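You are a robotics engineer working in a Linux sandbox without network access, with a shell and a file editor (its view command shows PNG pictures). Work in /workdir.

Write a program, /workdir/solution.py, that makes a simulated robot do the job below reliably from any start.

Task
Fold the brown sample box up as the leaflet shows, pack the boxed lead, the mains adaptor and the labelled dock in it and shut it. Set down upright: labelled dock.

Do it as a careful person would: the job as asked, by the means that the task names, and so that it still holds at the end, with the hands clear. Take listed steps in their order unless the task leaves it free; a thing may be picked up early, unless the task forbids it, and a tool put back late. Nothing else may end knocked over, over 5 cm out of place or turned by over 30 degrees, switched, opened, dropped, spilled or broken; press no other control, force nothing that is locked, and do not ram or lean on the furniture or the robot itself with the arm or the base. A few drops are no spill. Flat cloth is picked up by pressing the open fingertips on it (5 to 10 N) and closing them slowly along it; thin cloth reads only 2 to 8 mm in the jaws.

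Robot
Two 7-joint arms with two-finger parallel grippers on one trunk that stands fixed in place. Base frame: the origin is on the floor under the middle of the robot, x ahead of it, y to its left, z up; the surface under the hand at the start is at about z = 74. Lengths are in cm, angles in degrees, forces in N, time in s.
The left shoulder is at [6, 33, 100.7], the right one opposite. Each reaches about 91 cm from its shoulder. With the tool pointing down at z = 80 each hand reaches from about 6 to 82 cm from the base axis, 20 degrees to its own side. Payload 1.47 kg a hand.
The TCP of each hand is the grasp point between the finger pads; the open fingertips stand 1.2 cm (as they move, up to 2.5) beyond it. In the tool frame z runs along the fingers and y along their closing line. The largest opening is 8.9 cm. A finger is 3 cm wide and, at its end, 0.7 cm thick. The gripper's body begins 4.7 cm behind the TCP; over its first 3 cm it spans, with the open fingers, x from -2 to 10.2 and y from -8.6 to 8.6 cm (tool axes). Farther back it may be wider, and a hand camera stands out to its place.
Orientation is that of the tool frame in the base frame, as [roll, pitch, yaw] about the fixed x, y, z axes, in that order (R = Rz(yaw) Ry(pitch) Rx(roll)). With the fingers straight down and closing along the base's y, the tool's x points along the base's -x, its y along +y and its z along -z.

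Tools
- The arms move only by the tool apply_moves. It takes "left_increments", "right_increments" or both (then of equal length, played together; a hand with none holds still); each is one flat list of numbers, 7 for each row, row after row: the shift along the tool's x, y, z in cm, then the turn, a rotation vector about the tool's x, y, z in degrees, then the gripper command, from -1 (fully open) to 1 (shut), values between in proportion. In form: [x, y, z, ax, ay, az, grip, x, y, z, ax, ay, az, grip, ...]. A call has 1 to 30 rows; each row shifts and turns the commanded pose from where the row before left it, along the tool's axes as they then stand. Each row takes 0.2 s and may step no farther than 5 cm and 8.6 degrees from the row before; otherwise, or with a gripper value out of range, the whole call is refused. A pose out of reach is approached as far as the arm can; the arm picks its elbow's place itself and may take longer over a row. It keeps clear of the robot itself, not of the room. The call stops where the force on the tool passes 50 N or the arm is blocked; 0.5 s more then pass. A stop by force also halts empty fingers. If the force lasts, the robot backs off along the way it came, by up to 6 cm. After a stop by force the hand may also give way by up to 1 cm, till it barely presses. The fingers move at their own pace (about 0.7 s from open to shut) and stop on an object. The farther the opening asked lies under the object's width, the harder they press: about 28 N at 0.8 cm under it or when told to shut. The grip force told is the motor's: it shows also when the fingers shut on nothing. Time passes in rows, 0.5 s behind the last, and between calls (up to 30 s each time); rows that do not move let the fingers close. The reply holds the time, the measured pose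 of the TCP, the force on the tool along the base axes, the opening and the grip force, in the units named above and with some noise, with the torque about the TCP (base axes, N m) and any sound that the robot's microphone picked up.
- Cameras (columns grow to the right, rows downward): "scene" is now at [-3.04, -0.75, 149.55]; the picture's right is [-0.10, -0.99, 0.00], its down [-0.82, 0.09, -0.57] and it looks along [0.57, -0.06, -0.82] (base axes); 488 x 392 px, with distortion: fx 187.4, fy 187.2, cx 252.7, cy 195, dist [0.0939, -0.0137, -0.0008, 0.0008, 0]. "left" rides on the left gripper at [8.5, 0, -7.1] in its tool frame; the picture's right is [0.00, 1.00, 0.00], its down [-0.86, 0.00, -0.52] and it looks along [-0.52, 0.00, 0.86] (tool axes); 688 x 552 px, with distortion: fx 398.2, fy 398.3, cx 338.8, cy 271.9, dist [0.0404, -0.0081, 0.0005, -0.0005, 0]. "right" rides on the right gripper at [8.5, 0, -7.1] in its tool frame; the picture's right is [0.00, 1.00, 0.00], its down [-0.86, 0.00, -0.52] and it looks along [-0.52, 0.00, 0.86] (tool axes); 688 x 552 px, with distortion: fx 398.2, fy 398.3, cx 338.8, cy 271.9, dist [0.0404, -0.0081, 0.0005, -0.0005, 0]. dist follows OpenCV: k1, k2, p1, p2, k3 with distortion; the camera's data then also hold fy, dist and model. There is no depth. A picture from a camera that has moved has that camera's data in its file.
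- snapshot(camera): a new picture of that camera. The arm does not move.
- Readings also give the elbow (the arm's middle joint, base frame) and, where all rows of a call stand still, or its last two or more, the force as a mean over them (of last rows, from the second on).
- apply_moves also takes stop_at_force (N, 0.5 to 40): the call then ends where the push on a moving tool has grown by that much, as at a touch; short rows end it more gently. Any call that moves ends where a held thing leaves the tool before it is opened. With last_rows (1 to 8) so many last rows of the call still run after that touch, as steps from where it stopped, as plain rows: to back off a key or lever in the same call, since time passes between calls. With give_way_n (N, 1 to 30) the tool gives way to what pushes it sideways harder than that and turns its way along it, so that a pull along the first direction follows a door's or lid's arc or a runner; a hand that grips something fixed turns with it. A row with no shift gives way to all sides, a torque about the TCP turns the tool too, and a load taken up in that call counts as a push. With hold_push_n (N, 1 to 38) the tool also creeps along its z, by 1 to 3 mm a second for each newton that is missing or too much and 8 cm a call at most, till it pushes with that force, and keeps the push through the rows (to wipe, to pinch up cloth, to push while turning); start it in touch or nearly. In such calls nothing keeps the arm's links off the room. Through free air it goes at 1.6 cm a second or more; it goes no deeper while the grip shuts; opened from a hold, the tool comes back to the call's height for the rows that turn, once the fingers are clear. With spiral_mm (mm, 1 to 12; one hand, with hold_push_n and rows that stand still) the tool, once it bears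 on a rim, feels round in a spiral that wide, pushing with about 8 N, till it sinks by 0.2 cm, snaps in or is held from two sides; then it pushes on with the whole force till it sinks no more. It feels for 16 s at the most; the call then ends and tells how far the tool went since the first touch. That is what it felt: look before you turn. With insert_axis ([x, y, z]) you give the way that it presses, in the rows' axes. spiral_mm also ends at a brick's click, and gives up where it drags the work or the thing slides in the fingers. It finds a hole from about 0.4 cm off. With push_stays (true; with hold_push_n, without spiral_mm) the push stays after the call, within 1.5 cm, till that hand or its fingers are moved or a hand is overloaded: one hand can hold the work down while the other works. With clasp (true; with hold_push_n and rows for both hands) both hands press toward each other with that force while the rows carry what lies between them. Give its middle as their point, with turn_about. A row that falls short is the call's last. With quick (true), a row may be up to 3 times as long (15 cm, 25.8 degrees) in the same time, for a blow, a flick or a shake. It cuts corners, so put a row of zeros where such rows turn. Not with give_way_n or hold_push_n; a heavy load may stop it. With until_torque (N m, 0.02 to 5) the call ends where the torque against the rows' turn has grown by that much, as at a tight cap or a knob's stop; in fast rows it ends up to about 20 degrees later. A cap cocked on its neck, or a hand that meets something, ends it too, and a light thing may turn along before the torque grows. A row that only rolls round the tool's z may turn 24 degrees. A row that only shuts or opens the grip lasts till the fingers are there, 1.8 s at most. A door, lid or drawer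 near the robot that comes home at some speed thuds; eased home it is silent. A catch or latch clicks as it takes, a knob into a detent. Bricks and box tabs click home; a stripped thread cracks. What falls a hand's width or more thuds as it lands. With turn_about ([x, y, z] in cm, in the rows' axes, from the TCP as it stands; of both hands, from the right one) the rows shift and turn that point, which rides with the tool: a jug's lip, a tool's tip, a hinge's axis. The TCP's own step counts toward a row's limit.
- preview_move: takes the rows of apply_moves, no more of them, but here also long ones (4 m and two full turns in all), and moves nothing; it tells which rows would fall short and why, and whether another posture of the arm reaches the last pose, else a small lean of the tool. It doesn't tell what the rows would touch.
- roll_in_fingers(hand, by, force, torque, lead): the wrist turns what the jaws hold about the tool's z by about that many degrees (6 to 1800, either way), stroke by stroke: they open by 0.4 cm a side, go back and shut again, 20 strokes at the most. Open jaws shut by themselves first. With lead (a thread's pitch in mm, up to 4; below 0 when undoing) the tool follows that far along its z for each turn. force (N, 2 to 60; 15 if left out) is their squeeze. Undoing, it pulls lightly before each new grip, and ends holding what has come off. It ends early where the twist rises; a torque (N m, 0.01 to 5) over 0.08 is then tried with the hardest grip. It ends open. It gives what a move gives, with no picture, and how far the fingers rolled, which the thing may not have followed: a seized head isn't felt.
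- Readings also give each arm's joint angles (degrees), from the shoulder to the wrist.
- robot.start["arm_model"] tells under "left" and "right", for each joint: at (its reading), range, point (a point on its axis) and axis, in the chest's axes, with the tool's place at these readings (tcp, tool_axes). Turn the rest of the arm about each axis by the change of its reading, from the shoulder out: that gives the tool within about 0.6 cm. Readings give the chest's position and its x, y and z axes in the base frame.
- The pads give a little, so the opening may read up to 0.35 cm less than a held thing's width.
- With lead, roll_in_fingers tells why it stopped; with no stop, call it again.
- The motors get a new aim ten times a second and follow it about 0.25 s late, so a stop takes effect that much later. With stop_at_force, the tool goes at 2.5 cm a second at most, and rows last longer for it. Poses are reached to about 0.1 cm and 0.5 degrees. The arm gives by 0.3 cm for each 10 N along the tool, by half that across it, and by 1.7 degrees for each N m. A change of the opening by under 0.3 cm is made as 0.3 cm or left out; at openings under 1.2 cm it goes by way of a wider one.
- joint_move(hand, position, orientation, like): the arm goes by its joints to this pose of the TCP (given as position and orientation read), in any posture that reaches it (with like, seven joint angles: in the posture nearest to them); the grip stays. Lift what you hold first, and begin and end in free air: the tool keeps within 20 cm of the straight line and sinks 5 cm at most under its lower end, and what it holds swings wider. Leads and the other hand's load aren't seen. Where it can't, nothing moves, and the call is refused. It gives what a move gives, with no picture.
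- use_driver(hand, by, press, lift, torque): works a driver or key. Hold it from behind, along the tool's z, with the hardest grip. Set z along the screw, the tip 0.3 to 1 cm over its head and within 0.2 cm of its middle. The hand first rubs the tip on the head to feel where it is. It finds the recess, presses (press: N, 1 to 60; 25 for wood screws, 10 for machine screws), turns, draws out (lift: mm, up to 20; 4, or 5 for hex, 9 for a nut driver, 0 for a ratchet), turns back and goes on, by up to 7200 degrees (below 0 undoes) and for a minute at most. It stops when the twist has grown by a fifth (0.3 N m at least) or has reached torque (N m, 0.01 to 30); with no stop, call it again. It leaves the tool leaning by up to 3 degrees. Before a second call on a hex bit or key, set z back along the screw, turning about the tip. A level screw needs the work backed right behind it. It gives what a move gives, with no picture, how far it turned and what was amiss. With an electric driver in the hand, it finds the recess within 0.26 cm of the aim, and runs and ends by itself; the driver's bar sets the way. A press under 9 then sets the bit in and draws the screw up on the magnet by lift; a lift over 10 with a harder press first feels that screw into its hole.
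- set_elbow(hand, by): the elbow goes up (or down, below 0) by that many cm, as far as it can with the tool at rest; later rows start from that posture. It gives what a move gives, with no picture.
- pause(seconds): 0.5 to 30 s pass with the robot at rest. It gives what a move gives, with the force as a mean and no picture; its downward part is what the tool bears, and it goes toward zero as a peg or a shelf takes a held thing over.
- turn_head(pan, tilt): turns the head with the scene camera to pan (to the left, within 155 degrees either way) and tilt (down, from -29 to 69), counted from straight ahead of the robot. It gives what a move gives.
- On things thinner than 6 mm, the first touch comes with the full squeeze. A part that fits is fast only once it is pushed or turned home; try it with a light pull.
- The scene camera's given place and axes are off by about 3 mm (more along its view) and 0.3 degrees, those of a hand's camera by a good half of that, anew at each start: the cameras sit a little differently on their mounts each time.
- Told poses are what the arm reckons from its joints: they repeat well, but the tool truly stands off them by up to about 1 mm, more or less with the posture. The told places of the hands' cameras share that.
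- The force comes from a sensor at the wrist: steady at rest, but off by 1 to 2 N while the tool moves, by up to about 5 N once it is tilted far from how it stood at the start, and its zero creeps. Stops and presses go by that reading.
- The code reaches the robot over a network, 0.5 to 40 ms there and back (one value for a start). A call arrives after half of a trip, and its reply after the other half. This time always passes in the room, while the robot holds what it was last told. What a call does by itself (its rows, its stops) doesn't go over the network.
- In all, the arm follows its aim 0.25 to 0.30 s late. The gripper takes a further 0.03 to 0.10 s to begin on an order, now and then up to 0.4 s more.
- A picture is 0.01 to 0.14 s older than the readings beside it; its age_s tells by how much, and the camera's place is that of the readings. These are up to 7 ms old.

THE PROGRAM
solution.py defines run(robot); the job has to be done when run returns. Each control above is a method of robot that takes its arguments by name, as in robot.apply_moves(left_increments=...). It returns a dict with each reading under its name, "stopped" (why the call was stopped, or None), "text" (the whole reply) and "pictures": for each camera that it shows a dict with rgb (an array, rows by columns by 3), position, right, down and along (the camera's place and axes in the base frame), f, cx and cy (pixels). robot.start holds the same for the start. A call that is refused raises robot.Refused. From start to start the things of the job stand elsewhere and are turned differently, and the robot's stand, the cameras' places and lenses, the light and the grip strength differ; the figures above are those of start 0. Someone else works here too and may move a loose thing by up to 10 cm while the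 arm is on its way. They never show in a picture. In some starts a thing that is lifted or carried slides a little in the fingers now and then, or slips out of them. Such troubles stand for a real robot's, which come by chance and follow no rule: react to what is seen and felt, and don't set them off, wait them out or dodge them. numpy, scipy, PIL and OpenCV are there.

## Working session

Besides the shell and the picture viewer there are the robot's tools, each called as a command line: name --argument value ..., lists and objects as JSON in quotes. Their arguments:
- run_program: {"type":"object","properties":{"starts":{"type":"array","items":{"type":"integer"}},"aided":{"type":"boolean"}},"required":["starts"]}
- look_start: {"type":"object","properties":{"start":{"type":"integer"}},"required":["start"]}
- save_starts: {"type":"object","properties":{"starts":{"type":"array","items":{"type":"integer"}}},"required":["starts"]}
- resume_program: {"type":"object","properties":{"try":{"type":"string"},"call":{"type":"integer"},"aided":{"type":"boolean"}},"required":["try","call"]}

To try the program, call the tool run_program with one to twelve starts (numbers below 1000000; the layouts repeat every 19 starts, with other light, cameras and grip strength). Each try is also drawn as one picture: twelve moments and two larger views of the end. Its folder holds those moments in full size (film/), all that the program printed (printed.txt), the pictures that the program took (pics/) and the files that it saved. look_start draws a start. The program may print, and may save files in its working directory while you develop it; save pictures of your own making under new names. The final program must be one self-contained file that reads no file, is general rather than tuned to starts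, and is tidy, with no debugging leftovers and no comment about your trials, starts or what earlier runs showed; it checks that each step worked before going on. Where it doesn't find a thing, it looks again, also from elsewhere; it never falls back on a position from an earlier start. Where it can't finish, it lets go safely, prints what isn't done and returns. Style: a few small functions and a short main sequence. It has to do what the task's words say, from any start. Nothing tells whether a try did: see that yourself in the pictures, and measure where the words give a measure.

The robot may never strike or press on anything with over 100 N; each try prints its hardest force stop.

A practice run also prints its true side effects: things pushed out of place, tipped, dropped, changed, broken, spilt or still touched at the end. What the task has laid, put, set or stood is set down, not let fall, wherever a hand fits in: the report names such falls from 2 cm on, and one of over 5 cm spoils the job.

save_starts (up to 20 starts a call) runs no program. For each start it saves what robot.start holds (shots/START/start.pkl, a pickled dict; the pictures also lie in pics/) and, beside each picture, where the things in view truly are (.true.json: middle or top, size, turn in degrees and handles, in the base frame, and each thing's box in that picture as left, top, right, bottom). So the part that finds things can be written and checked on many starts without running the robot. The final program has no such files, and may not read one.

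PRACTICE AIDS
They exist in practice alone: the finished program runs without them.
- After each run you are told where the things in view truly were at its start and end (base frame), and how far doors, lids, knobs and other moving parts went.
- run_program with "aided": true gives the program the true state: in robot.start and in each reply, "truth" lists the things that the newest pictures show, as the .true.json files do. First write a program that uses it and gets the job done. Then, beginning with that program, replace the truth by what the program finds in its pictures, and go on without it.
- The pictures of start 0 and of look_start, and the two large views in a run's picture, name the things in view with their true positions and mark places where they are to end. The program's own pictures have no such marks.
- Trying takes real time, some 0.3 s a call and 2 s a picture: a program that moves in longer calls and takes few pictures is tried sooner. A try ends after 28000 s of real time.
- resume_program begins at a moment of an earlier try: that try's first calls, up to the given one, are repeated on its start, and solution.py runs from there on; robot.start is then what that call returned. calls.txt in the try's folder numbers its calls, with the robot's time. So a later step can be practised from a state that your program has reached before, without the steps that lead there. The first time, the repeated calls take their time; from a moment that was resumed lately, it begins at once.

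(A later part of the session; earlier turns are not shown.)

```bash
cd /workdir && ls && wc -l src/*.py && cat src/a_geometry.py src/b_vision.py
```

```text
devlib.py
dry.py
exp.py
k1.py
k2.py
k3.py
kin.py
kt.py
lib.py
mk.sh
ops.py
pics
runs
shots
solution.py
src
start0
summ.py
t1.py
t2.py
t3.py
t4.py
t5.py
t6.py
t7.py
t8.py
v.png
vt.py
   99 src/a_geometry.py
  199 src/b_vision.py
  135 src/c_arms.py
  219 src/d_job.py
  171 src/e_steps.py
  168 src/f_pack.py
  991 total
"""Fold a flat mailer box, pack a lead, an adaptor and a dock in it and shut it.

Lengths are in cm, angles in degrees, forces in N. Box axes: the origin lies on the table
under the middle of the base, u points to the front wall, v along it and z up.
"""
import contextlib
import re

import cv2
import numpy as np
from scipy.spatial.transform import Rotation

TABLE = 74.0
X, Y, Z = np.eye(3)
HALF = 0.15                     # half the card's thickness
FLOOR = 0.35                    # height of the floors of the tray and of the box
# name: (colour, (foot, top, height), place in the box as u and the distance beyond its middle)
ITEMS = {"boxed lead": ("teal", ((7.8, 4.6), (7.8, 4.6), 2.0), (0.0, 3.9)),
         "mains adaptor": ("white", ((4.4, 3.7), (4.4, 3.7), 2.6), (3.5, -4.0)),
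         "labelled dock": ("black", ((6.6, 4.4), (6.2, 3.4), 4.8), (-3.2, -4.0))}


class Trouble(Exception):
    """A step did not work."""


# ---------------------------------------------------------------- geometry

def cs(angle):
    return np.array([np.cos(np.radians(angle)), np.sin(np.radians(angle))])


def rot(axis, angle):
    return Rotation.from_rotvec(np.multiply(axis, angle), degrees=True).as_matrix()


def down(camera):
    """Tool axes with the fingers straight down and the hand camera toward `camera`."""
    return np.c_[camera, np.cross(camera, Z), -Z]


def wrap(angle):
    return (angle + 180) % 360 - 180


def mirrored(half):
    return half + [(u, -v) for u, v in half[::-1]]


def blank_panels():
    """name: (parent, point on its crease, outward direction, outline), all as the card lies flat."""
    panels = {
        "base": (None, (-8.65, 0), X, mirrored([(-8.65, 11.15), (8.65, 11.15)])),
        "front": ("base", (8.65, 0), X, mirrored([(8.65, 11.3), (14.95, 11.3)])),
        "top": ("front", (14.95, 0), X, mirrored([(14.95, 10.9), (15.68, 10.9)])),
        "inner": ("top", (15.68, 0), X, mirrored([(15.68, 10.9), (21.8, 10.6), (21.8, 7.7), (22.05, 7.6),
                                                  (22.05, 4.6), (21.8, 4.5)])),
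        "back": ("base", (-8.65, 0), -X, mirrored([(-8.65, 11.2), (-14.95, 11.2)])),
        "lid": ("back", (-14.95, 0), -X, mirrored([(-14.95, 10.7), (-31.26, 10.7)])),
        "flap": ("lid", (-31.26, 0), -X, mirrored([(-31.26, 10.2), (-36.7, 9.1)])),
    }
    wing = [(0.7, 0), (0.95, 1.15), (1.65, 2.3), (3.0, 3.4), (6.7, 5.55), (13.55, 5.55), (15.6, 0)]
    ear = [(8.32, 11.45), (14.3, 11.45), (14.3, 16.25), (12.35, 17.3), (8.32, 17.3)]
    for s in (1, -1):
        side = [(-8.32, 11.15), (8.32, 11.15), (8.32, 17.5), (-8.32, 17.5)]
        panels["side", s] = ("base", (0, s * 11.15), s * Y, [(u, s * v) for u, v in side])
        panels["wing", s] = ("lid", (0, s * 10.7), s * Y, [(-14.95 - a, s * (10.7 + d)) for a, d in wing])
        for e in (1, -1):
            panels["ear", e, s] = (("side", s), (e * 8.32, 0), e * X, [(e * u, s * v) for u, v in ear])
    return panels


PANELS = blank_panels()


def placed(state):
    """The origin and the axes of the thing that `state` describes."""
    return np.array([state["x"], state["y"], TABLE]), rot(Z, state["yaw"])


def box_solids(state):
    """Each panel as a slab: the corners of its two faces, in the base frame."""
    frames, solids = {None: placed(state)}, []
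    for name, (parent, crease, outward, outline) in PANELS.items():
        origin, axes = frames[parent]
        pivot, bend = np.array([*crease, HALF]), rot(np.cross(outward, Z), state[name])
        origin, axes = frames[name] = origin + axes @ (pivot - bend @ pivot), axes @ bend
        solids.append(origin + np.array([[(u, v, z) for u, v in outline] for z in (0, 2 * HALF)]) @ axes.T)
    return solids



def item_solids(state):
    """An item as one block, from the length and width of its foot and top and its height."""
    origin, axes = placed(state)
    foot, top, height = state["size"]
    corners = np.array([(1, 1), (1, -1), (-1, -1), (-1, 1)]) / 2
    faces = [np.c_[corners * foot, [FLOOR] * 4], np.c_[corners * top, [FLOOR + height] * 4]]
    return [origin + np.array(faces) @ axes.T]

# ---------------------------------------------------------------- vision

MAP_CORNER, MAP_STEP, MAP_SIZE = np.array([8.0, -62.0]), 0.125, (740, 1140)
MOUNT_ERROR = {"scene": (0.3,) * 3 + (0.3,) * 3, "left": (0.2,) * 3 + (0.2,) * 3, "right": (0.2,) * 3 + (0.2,) * 3}


def colour_classes(rgb, mat_pixels):
    """Masks by colour, judged against the blue mat so that light and colour cast drop out."""
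    r, g, b = np.log(rgb + 4).transpose(2, 0, 1)
    mat_r, mat_g, mat_b = np.log(np.median(mat_pixels, axis=0) + 4)
    warm, green = r - b - (mat_r - mat_b), g - (r + b) / 2 - (mat_g - (mat_r + mat_b) / 2)
    level = np.log(rgb.max(2) + 4) - mat_b
    return {"mat": warm < 0.35,
            "card": (warm > 1.08) & (warm < 1.8) & (abs(green + 0.04) < 0.15),
            "yellow": (warm > 1.0) & (green > 0.1),
            "teal": (warm < 0.75) & (cv2.GaussianBlur(green + 0.17 * warm, (0, 0), 1.5) > 0.035),
            "white": (abs(warm - 0.87) < 0.25) & (level > -0.25),
            "black": (warm > 0.45) & (level < -0.6)}


def filled(mask, gap):
    """The mask without specks, hairlines and holes."""
    disc = lambda size: cv2.getStructuringElement(cv2.MORPH_ELLIPSE, (size, size))
    return cv2.morphologyEx(cv2.morphologyEx(mask, cv2.MORPH_OPEN, disc(5)), cv2.MORPH_CLOSE, disc(gap))


class View:
    """A picture laid flat on the table, where every outline is a shadow cast from the camera."""

    def __init__(self, camera, picture):
        self.camera, self.eye = camera, np.array(picture["position"], float)
        self.axes = np.array([picture[k] for k in ("right", "down", "along")], float)
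        self.f = picture["f"]
        lens = np.array([[self.f, 0, picture["cx"]], [0, picture.get("fy", self.f), picture["cy"]], [0, 0, 1]])
        rgb = np.ascontiguousarray(picture["rgb"], np.float32)
        rgb = cv2.undistort(cv2.GaussianBlur(rgb, (0, 0), 0.7), lens, np.array(picture.get("dist", [0.0] * 5), float))
        to_camera = self.axes @ np.c_[MAP_STEP * X, MAP_STEP * Y, np.array([*MAP_CORNER, TABLE]) - self.eye]
        self.rgb = cv2.warpPerspective(rgb, lens @ to_camera, MAP_SIZE, flags=cv2.INTER_LINEAR | cv2.WARP_INVERSE_MAP)
        rows, columns = np.ogrid[:MAP_SIZE[1], :MAP_SIZE[0]]
        seen = (to_camera[2, 0] * columns + to_camera[2, 1] * rows + to_camera[2, 2] > 5) & (self.rgb.max(2) > 12)
        blue = rgb[rgb[..., 2] > 1.5 * rgb[..., 0] + 6]
        classes = colour_classes(self.rgb, blue if len(blue) > 200 else [(55, 90, 120)])
        self.mask = {name: (mask & seen).astype(np.float32) for name, mask in classes.items()}
        self.warmth = self.rgb[..., 0] - self.rgb[..., 2]

    def shadow(self, points, state):
        """Map pixels of points, allowing for how the camera really sits on its mount."""
        error = np.array([state[self.camera, i] for i in range(6)]).reshape(2, 3) @ self.axes
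        rays = (points - self.eye - error[0]) @ rot(error[1], 1)
        drop = np.maximum(-rays[..., 2:], 1.0)
        return (self.eye[:2] + rays[..., :2] * (self.eye[2] - TABLE) / drop - MAP_CORNER) / MAP_STEP

    def silhouette(self, solids, state):
        canvas = np.zeros(MAP_SIZE[::-1], np.uint8)
        for solid in solids:
            faces = np.round(16 * self.shadow(solid, state)).astype(np.int32)
            rims = np.stack([faces[0], np.roll(faces[0], 1, 0), np.roll(faces[1], 1, 0), faces[1]], 1)
            for polygon in (*faces, *rims):
                cv2.fillPoly(canvas, [polygon], 1, shift=4)
        return canvas

    def evidence(self):
        return self.mask["card"] - self.mask["mat"]


def sample(image, pixels):
    pixels = pixels.astype(np.float32)
    return cv2.remap(image, pixels[..., 0], pixels[..., 1], cv2.INTER_LINEAR)


def edge_segments(solids):
    return np.concatenate([np.stack([face, np.roll(face, 1, 0)], 1) for solid in solids for face in solid])


def outline_points(view, solids, state):
    """Points on the model's outline: their segment, their place along it, their pixel and the outward normal."""
    segments = edge_segments(solids)
    counts = np.round(np.linalg.norm(segments[:, 1] - segments[:, 0], axis=1) / 0.8).astype(int)
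    index = np.repeat(np.arange(len(counts)), counts)
    share = np.concatenate([(np.arange(n) + 0.5) / max(n, 1) for n in counts])[:, None]
    start, step = segments[index, 0], segments[index, 1] - segments[index, 0]
    pixel = view.shadow(start + share * step, state)
    tangent = view.shadow(start + (share + 0.01) * step, state) - pixel
    normal = tangent[:, ::-1] * (1, -1) / (np.linalg.norm(tangent, axis=1, keepdims=True) + 1e-9)
    cover = sample(view.silhouette(solids, state).astype(np.float32),
                   pixel[:, None] + np.array([-5, -1.2, 1.2, 5])[:, None] * normal[:, None])
    drop = (cover[:, :2] - cover[:, 2:]).sum(1)
    keep = abs(drop) > 1.6
    return index[keep], share[keep], pixel[keep], (normal * np.sign(drop)[:, None])[keep]


def edge_offsets(view, pixel, normal, span):
    """How many pixels along each normal the card gives way to the mat; nan where it doesn't."""
    gap = int(np.ceil(2.2 * (view.eye[2] - TABLE) / view.f / MAP_STEP))
    steps = np.arange(-span - gap - 3, span + gap + 4)
    line = pixel[:, None] + steps[:, None] * normal[:, None]
    card, mat, warmth = (sample(image, line) for image in (view.mask["card"], view.mask["mat"], view.warmth))
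    centres, band = np.flatnonzero(abs(steps) <= span), np.arange(gap + 1, gap + 4)
    clear = np.minimum(card[:, centres[:, None] - band].mean(2), mat[:, centres[:, None] + band].mean(2))
    slope = warmth[:, centres - 1] - warmth[:, centres + 1]
    best = centres[np.argmax((clear > 0.7) * slope, axis=1)]
    rows = np.arange(len(pixel))
    window = warmth[rows[:, None], best[:, None] + np.arange(-gap - 2, gap + 3)]
    inside = (window - window[:, -1:]) / np.maximum(window[:, :1] - window[:, -1:], 1)
    offsets = steps[best] + np.clip(inside, 0, 1).sum(1) - gap - 2.5
    return np.where(clear[rows, best - centres[0]] > 0.7, offsets, np.nan)


def refine(views, state, spread):
    """Fit the entries of `state` named in `spread` to the card's edges. Gives the length of edge that fits."""
    keys, sigma = list(spread), np.array(list(spread.values()), float)
    prior = np.array([state[k] for k in keys])
    for span in (14, 10, 6, 4, 3, 3):
        solids = box_solids(state)
        nudged = [{**state, k: state[k] + 0.02} for k in keys]
        models = [edge_segments(box_solids(s)) for s in nudged]
        slopes, misses, fitted = [np.diag(1 / sigma)], [(prior - [state[k] for k in keys]) / sigma], 0
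        for view in views:
            index, share, pixel, normal = outline_points(view, solids, state)
            if not len(index):
                continue
            offset = edge_offsets(view, pixel, normal, span)
            moved = [view.shadow(m[index, 0] * (1 - share) + m[index, 1] * share, s) for m, s in zip(models, nudged)]
            slope = np.einsum("kij,ij->ik", np.array(moved) - pixel, normal) / 0.02
            distance = np.hypot(np.linalg.norm(pixel * MAP_STEP + MAP_CORNER - view.eye[:2], axis=1), view.eye[2] - TABLE)
            weight = 1 / (1 + (2 * offset / span) ** 2) / (1 + 2 * distance / view.f / MAP_STEP)
            found = ~np.isnan(offset)
            slopes.append((slope * weight[:, None])[found])
            misses.append((offset * weight)[found])
            fitted += 0.8 * np.sum(abs(offset[found]) < 2)
        change = np.linalg.lstsq(np.vstack(slopes), np.concatenate(misses), rcond=None)[0]
        for key, step in zip(keys, change):
            state[key] += step
    return fitted


def search_pose(view, evidence, model, state, turns, scale=0.25):
    """Search the whole table for the model's silhouette. Gives the share of it that the evidence bears out."""
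    shrink = lambda image: cv2.resize(image, None, fx=scale, fy=scale, interpolation=cv2.INTER_AREA)
    margin, best = 40, (-np.inf,)
    evidence = cv2.copyMakeBorder(shrink(evidence), *[margin] * 4, cv2.BORDER_CONSTANT)
    for yaw in state["yaw"] + np.array(turns):
        shape = view.silhouette(model({**state, "yaw": yaw}), state)
        halo = cv2.dilate(shape, np.ones((23, 23), np.uint8))
        left, top, width, height = cv2.boundingRect(halo)
        if min(width, height) < 24:
            return 0
        template = shrink((2 * shape.astype(np.float32) - halo)[top:top + height, left:left + width])
        _, score, _, at = cv2.minMaxLoc(cv2.matchTemplate(evidence, template, cv2.TM_CCORR))
        shift = ((np.array(at) - margin) / scale - (left, top)) * MAP_STEP
        best = max(best, (score / scale ** 2 / shape.sum(), yaw, *shift))
    state.update(x=state["x"] + best[2], y=state["y"] + best[3], yaw=wrap(best[1]))
    return best[0]


def fit_box(views, state, doubts, free=()):
    """Take the best crease angles of each list in `doubts` (its first where the outline tells nothing) and refine."""
    evidence = [view.evidence() for view in views]

    def score(shape):
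        solids = box_solids({**state, **shape})
        return sum(e[v.silhouette(solids, state) > 0].sum() for v, e in zip(views, evidence))
    for shapes in filter(None, doubts):
        state.update(max(shapes, key=lambda shape: score(shape) + 150 * (shape is shapes[0])))
    spread = {"x": 2, "y": 2, "yaw": 5, **{name: 6 for name in PANELS if state[name]}, **dict(free)}
    fitted, missing = refine(views, state, spread), 0
    for view in views:
        _, _, pixel, normal = outline_points(view, box_solids(state), state)
        if len(pixel):
            missing += 0.8 * sample(view.mask["mat"], (pixel - 6 * normal)[None]).sum()
    return fitted > 30 and missing < 0.12 * fitted


def fit_item(view, state):
    _, labels, boxes, _ = cv2.connectedComponentsWithStats(filled(view.mask[state["colour"]], 19).astype(np.uint8))
    evidence = (boxes[:, 4] * MAP_STEP ** 2 < 160)[labels].astype(np.float32)
    search_pose(view, evidence, item_solids, state, range(0, 180, 15))
    search_pose(view, evidence, item_solids, state, range(0, 180, 9))
    return search_pose(view, evidence, item_solids, state, range(-6, 7, 2), scale=1)


def table_marks(view):
    """The x of the table's near edge, the tray's middle and the y of its left end."""
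    mat_columns = np.flatnonzero(view.mask["mat"].mean(0) > 0.25)
    if not len(mat_columns):
        return None
    yellow = view.mask["yellow"][:, mat_columns[0]:mat_columns[0] + int(44 / MAP_STEP)].astype(np.uint8)
    count, _, boxes, middles = cv2.connectedComponentsWithStats(filled(yellow, 45))
    if count < 2 or boxes[1:, 4].max() * MAP_STEP ** 2 < 80:
        return None
    tray = 1 + np.argmax(boxes[1:, 4])
    edge = MAP_CORNER[0] + mat_columns[0] * MAP_STEP
    return edge, middles[tray] * MAP_STEP + (edge, MAP_CORNER[1]), MAP_CORNER[1] + (boxes[tray, 1] + boxes[tray, 3]) * MAP_STEP


def new_state():
    state = dict.fromkeys([*PANELS, *((camera, i) for camera in MOUNT_ERROR for i in range(6))], 0.0)
    return {**state, "x": 50.0, "y": 22.0, "yaw": 0.0}
```

```bash
cd /workdir && cat src/c_arms.py src/d_job.py
```

```text
# ---------------------------------------------------------------- arms

OPEN = 8.89
CLEAR = TABLE + 18              # height of the TCP at which a hand may travel
PARK = {"left": ((40, 58, 102), (-36, 0, 0, 90, 0, 85, -36)), "right": ((40, -36, 102), (-5, 0, 0, 90, 0, 85, -5))}


def reach(opening):
    """How far the fingertips stand beyond the TCP."""
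    return np.sqrt(5.5 ** 2 - (3.5465 - (OPEN - opening) / 2) ** 2) - 2.99


def moved(pose, shift=0, turn=np.eye(3), pivot=0):
    """A pose (position, axes, opening) turned about a pivot and shifted."""
    return pivot + shift + turn @ (pose[0] - pivot), turn @ pose[1], pose[2]


def opened(pose, opening):
    return pose[0], pose[1], opening


def backed(pose, distance):
    return moved(pose, -distance * pose[1][:, 2])


def between(start, end, share):
    turn = Rotation.from_matrix(start[1].T @ end[1]).as_rotvec()
    axes = start[1] @ Rotation.from_rotvec(share * turn).as_matrix()
    return start[0] + share * (end[0] - start[0]), axes, start[2] + share * (end[2] - start[2])


def increment(start, end):
    turn = Rotation.from_matrix(start[1].T @ end[1]).as_rotvec(degrees=True)
    return np.r_[start[1].T @ (end[0] - start[0]), turn, np.clip(1 - 2 * end[2] / OPEN, -1, 1)]


class Arms:
    """Moves the hands through poses in the base frame."""

    def __init__(self, robot):
        self.robot, self.reading = robot, dict(robot.start)
        self.aim = {hand: (*self.measured(hand), OPEN) for hand in PARK}

    def call(self, control, **arguments):
        try:
            reply = getattr(self.robot, control)(**arguments)
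        except self.robot.Refused as refusal:
            raise Trouble(f"{control} was refused: {refusal}") from None
        self.reading = {**{k: v for k, v in self.reading.items() if "mean" not in k}, **reply}
        return reply

    def measured(self, hand):
        axes = Rotation.from_euler("xyz", self.reading[hand + "_orientation"], degrees=True).as_matrix()
        return np.array(self.reading[hand + "_position"], float), axes

    def force(self, hand):
        return np.array(self.reading.get(hand + "_mean force", self.reading[hand + "_force"]), float)

    def sync(self, *hands):
        for hand in hands:
            self.aim[hand] = (*self.measured(hand), self.aim[hand][2])

    def rows(self, frames, step, turn):
        rows, last = [], self.aim
        for frame in frames:
            sizes = [abs(increment(last[hand], pose)) for hand, pose in frame.items()]
            count = int(max(max(np.linalg.norm(s[:3]) / step, np.linalg.norm(s[3:6]) / turn) for s in sizes) - 1e-6) + 1
            rows += [{hand: between(last[hand], pose, (i + 1) / count) for hand, pose in frame.items()} for i in range(count)]
            last = frame
        return rows

    def play(self, frames, step=3.0, turn=8.0, settle=0, carrying=False, **options):
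        """Go through frames ({hand: pose}). True where the touch asked for in the options ended the move."""
        rows, self.heard = self.rows(frames + frames[-1:] * settle, step, turn), ""
        while rows:
            hands, poses = list(rows[0]), [self.aim] + rows[:30]
            increments = {hand + "_increments": np.ravel([increment(a[hand], b[hand]) for a, b in zip(poses, poses[1:])]).tolist()
                          for hand in hands}
            reply = self.call("apply_moves", **increments, **options)
            stopped, short = reply["stopped"] or "", re.search(".*out of reach.*", reply["text"])
            self.heard += "".join(re.findall("heard:.*", reply["text"]))
            row = re.search(r"row (\d+)", stopped)
            done = min(int(row[1]) if row else 30, len(rows), 30)
            self.aim.update(rows[done - 1])
            rows = rows[done:]
            if stopped or short or "hold_push_n" in options:
                self.sync(*hands)
            if "as much as was asked" in stopped:
                return True
            if short or stopped and (carrying or "left the tool" not in stopped):
                raise Trouble(stopped or short[0])
            if stopped:
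                rows = self.rows(rows or [poses[-1]], step, turn)
        return False

    def move(self, hand, *poses, **options):
        return self.play([{hand: pose} for pose in poses], **options)

    def grip(self, hand, opening):
        self.move(hand, opened(self.aim[hand], opening), settle=3)

    def rise(self, hand):
        if self.aim[hand][0][2] < CLEAR - 2:
            self.move(hand, moved(self.aim[hand], (CLEAR - self.aim[hand][0][2]) * Z), settle=1)
            self.sync(hand)

    def travel(self, hand, goal):
        """Up, across and down; a wide turn goes by way of the camera pointing ahead."""
        self.rise(hand)
        start = self.aim[hand]
        over = moved(goal, max(start[0][2] - goal[0][2], CLEAR - goal[0][2], 0) * Z)
        via = [((start[0] + over[0]) / 2, down(X), goal[2])] if start[1][:, 0] @ goal[1][:, 0] < -0.3 else []
        self.move(hand, *via, over, goal, step=4, settle=1)

    def press(self, hand, pose, force):
        """Set the fingertips down on what lies just under `pose` and leave them pushing straight down."""
        self.travel(hand, moved(pose, 7 * Z))
        self.move(hand, pose, step=0.5, stop_at_force=10)
        if self.measured(hand)[0][2] > pose[0][2] + 1.5:
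            raise Trouble("something is in the fingers' way")
        self.move(hand, self.aim[hand], settle=7, hold_push_n=force, push_stays=True, insert_axis=(-self.aim[hand][1][2]).tolist())

    def park(self, *hands):
        for hand in hands:
            if self.reading[hand + "_finger_force"] > 5 and self.reading[hand + "_opening"] > 0.15:
                self.grip(hand, min(self.reading[hand + "_opening"] + 2, OPEN))
            self.rise(hand)
        for hand in hands:
            position, posture = PARK[hand]
            if np.linalg.norm(self.aim[hand][0] - position) > 2:
                self.travel(hand, moved(self.aim[hand], max(position[2] - self.aim[hand][0][2], 0) * Z))
                self.call("joint_move", hand=hand, position=list(position), orientation=[180, 0, 0], like=list(posture))
                self.sync(hand)


# ---------------------------------------------------------------- the robot at the box

class Job(Arms):
    """The arms together with what is known of the box and the table."""

    def __init__(self, robot):
        super().__init__(robot)
        self.state, self.shapes, self.postures = new_state(), [], []
        self.edge = self.tray = self.tray_end = None

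    @property
    def far(self):
        """The sign of v on the side of the box away from the robot."""
        return -np.sign(self.state["yaw"])

    def hand(self, end):
        """The hand at the front (1) or back (-1) end of the box."""
        return "left" if end * self.state["yaw"] > 0 else "right"

    def end(self, hand):
        return 1 if hand == self.hand(1) else -1

    def point(self, point):
        origin, box = placed(self.state)
        return origin + box @ point

    def axis(self, direction):
        return placed(self.state)[1] @ direction

    def pose(self, point, axes, opening=0.0, spot=(0, 0, 0)):
        """The pose that puts `spot` (tool axes, from the middle of the fingertips) at `point` (box axes)."""
        axes = self.axis(axes)
        return self.point(point) - axes @ (spot + reach(opening) * Z), axes, opening

    def finger(self, u, z, lean=0, opening=0.0, forward=0.0):
        """On the centre line, the jaws closing along u, the wrist leaning toward the front."""
        return self.pose((u, 0, z), rot(Y, lean) @ down(self.far * Y), opening, (0, self.far * forward, 0))

    def view(self, camera):
        return View(camera, self.call("snapshot", camera=camera)["pictures"][camera])

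    def above(self, hand, u, camera=None):
        camera = self.end(hand) * X if camera is None else camera
        self.travel(hand, self.pose((u, 0, 24), down(camera)))
        return self.view(hand)

    def fits(self, *views, free=()):
        """Fit the box to the views, trying the shapes that it may have now; a bad fit changes nothing."""
        state = dict(self.state)
        good = fit_box(views, state, [self.postures, self.shapes], free)
        self.state.update(state if good else {})
        return good

    def check(self, *views, free=()):
        if not self.fits(*views, free=free):
            raise Trouble("the box is not where it was")

    def look(self, hand, u):
        """Measure the box from a hand above it and from the head."""
        self.check(self.above(hand, u), self.view("scene"))

    def survey(self):
        """With the hands out of the way, search the whole table for the box and the tray."""
        self.park("left", "right")
        for pan, tilt in ((8, 55), (25, 50), (-10, 60)):
            self.call("turn_head", pan=pan, tilt=tilt)
            view = self.view("scene")
            for turns in (range(0, 360, 5) if self.edge is None else range(-40, 41, 5), range(-6, 7, 2)):
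                search_pose(view, view.evidence(), box_solids, self.state, turns)
            marks = table_marks(view)
            if marks and self.fits(view):
                self.edge, self.tray, self.tray_end = marks
                return
        raise Trouble("the box or the tray is not to be seen")

    def insist(self, action, tries=3):
        """Repeat an action till it tells that its result shows; after trouble, find the box anew."""
        for attempt in range(tries):
            try:
                if action(attempt):
                    return
                trouble = Trouble("it does not stay as it should")
            except Trouble as error:
                trouble = error
                self.survey()
            print("Not yet:", trouble)
        raise trouble

    def station(self, name):
        """Where the middle of the base is to lie, so that the hands reach and the card stays off the tray."""
        lid_to_tray = self.state["yaw"] > 0
        near = max(44, self.edge + 20)
        y = max(25, self.tray_end + 40) if lid_to_tray else max(21, self.tray_end + 26)
        lid_y, pack_y = (y, max(22, self.tray_end + 34)) if lid_to_tray else (self.tray_end + 18,) * 2
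        return np.array({"near": (near, y), "work": (min(near, 48), y), "lid": (near, lid_y),
                         "pack": (max(43, self.edge + 7), pack_y)}[name])

    def astray(self, station):
        """The shift and the turn that would bring the box to a station; None if it is there."""
        shift = np.r_[self.station(station) - (self.state["x"], self.state["y"]), 0]
        turn = 90 * np.sign(self.state["yaw"]) - self.state["yaw"]
        return (shift, turn) if abs(shift).max() > 1.6 or abs(turn) > 4 else None

    def drag(self, hands, shift, turn, **options):
        middle = self.point((0, 0, 0))
        frames = [{hand: moved(self.aim[hand], share * shift, rot(Z, share * turn), middle) for hand in hands}
                  for share in np.linspace(0, 1, 7)[1:]]
        self.play(frames, step=0.7, turn=2, settle=1, **options)
        self.state.update(x=middle[0] + shift[0], y=middle[1] + shift[1], yaw=self.state["yaw"] + turn)

    def slide_to(self, station):
        """Draw the card over the table under the fingertips of both hands."""
        for _ in range(4):
            if not (way := self.astray(station)):
                return
            for end, u in zip((1, -1), (2, -26) if self.state["yaw"] > 0 else (18, -10)):
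                self.pin(self.hand(end), self.finger(u, 0.8, 15 * end), 10)
            self.drag(PARK, *way, hold_push_n=10)
            self.survey()
        raise Trouble("the card does not slide to its place")

    def take_front_wall(self):
        self.park("right")
        self.look("left", 5 * self.end("left"))
        self.travel("left", self.finger(8.3, 9, opening=3.5))
        if self.move("left", self.finger(8.3, 2.5, opening=3.5), step=0.5, stop_at_force=8):
            raise Trouble("the fingers missed the front wall")
        self.grip("left", 0.3)
        if not 0.5 < self.reading["left_opening"] < 1.6:
            raise Trouble("the front wall is not in the fingers")

    def carry_to(self, station):
        """Move the standing box by its front wall."""
        for _ in range(3):
            if not self.astray(station):
                return
            self.take_front_wall()
            if way := self.astray(station):
                self.drag(["left"], *way)
            self.grip("left", 3)
            self.survey()
        raise Trouble("the box does not come to its place")

    def pin(self, hand, pose, force):
        """Press with one hand, the other making room first."""
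        other = self.hand(-self.end(hand))
        if self.end(other) * self.axis(X) @ (self.aim[other][0] - pose[0]) < 18:
            self.park(other)
        self.press(hand, pose, force)

    def hold(self, hand, u, force, v=0):
        """Pin the card to the table, leaning away from the other hand."""
        end = self.end(hand)
        self.pin(hand, self.pose((u, v, 0.7), rot(Y, 30 * end) @ down(end * X), spot=(1.6, 0, 0)), force)


class Panel:
    """A panel that lies on the table, worked by the back of the shut fingers."""

    def __init__(self, job, hand, crease, outward, length):
        self.job, self.hand, self.crease, self.outward, self.length = job, hand, np.array([*crease, 0]), outward, length
        self.axes = down(job.end(hand) * X if outward[1] else job.far * Y)
        self.back = -0.6 * np.sign(self.axes[:, 1] @ outward) * Y

    def at(self, r, z):
        return self.job.pose(self.crease + r * self.outward + z * Z, self.axes, spot=self.back)

    def arc(self, angle):
        """The pose that holds the panel at this angle: by its edge while it is low, later by its face."""
        if angle < 90:
            r, z = self.length * cs(angle)
            return self.at(r + HALF + 0.3, max(0.5, z - 1.5))
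        return self.at(*((0, HALF) + min(5, self.length - 0.6) * cs(angle) + HALF * cs(angle - 90)))

    def corner(self, side):
        position, axes, _ = self.job.aim[self.hand]
        return position + axes @ (self.back + 1.6 * side * X + reach(0) * Z)

    def prise(self, push=10):
        """Push on the edge, rock the finger so that a corner gets under it, and lift till the crease gives."""
        job, hand = self.job, self.hand
        outward, along = job.axis(self.outward), job.axis(self.axes[:, 0])
        swivel = np.cross(along, outward)
        corner = job.point(self.crease + (self.length + 0.9) * self.outward) - 1.6 * along
        start = moved(self.at(self.length + 0.9, 0.5), turn=rot(swivel, 5), pivot=corner)
        job.travel(hand, moved(start, 7 * Z))
        if job.move(hand, start, step=0.5, stop_at_force=8):
            raise Trouble("something is in the fingers' way")
        job.move(hand, start, settle=1)
        zero = job.force(hand)
        on_table = {"hold_push_n": float(np.clip(4 + zero[2], 1, 8))}
        job.move(hand, moved(start, -0.4 * Z), settle=3, **on_table)
        for stroke in range(8):
            felt = job.force(hand) - zero
            lack = push - (felt @ outward - 0.4 * felt[2])
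            if lack < 1.5:
                break
            job.move(hand, moved(job.aim[hand], -(min(0.6, 0.06 * lack) if stroke else 0.9) * outward), step=0.1, settle=1, **on_table)
        job.move(hand, moved(job.aim[hand], 0.1 * Z, rot(np.cross(Z, along), 10), self.corner(1)), turn=2.5)
        job.move(hand, moved(job.aim[hand], 0.1 * Z + 0.25 * outward, rot(swivel, -10), self.corner(-1)), turn=2.5)
        first = np.degrees(0.6 / self.length)
        shifts = [self.length * (cs(angle) - cs(first)) @ np.array([outward, Z]) for angle in np.linspace(first, 53, 16)[1:]]
        job.move(hand, *[moved(job.aim[hand], shift) for shift in shifts], step=0.6)
        job.move(hand, moved(job.aim[hand], 4 * outward), step=1, settle=1)
        job.sync(hand)

    def sweep(self, top):
        """Get behind the lifted edge and push the panel up to `top`."""
        job, hand = self.job, self.hand
        job.travel(hand, self.at(self.length + 1, 1.2))
        job.move(hand, *map(self.arc, np.arange(25, top, 5)), self.arc(top), step=1, settle=2)

    def fold(self, top):
        """Bend the panel past where it is to rest, let the crease take, and draw the finger off."""
        self.sweep(top)
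        self.job.call("pause", seconds=5)
        self.job.move(self.hand, *map(self.arc, np.linspace(top, 90, 4)), self.at(2, 6), self.at(2, 11), step=2)
```

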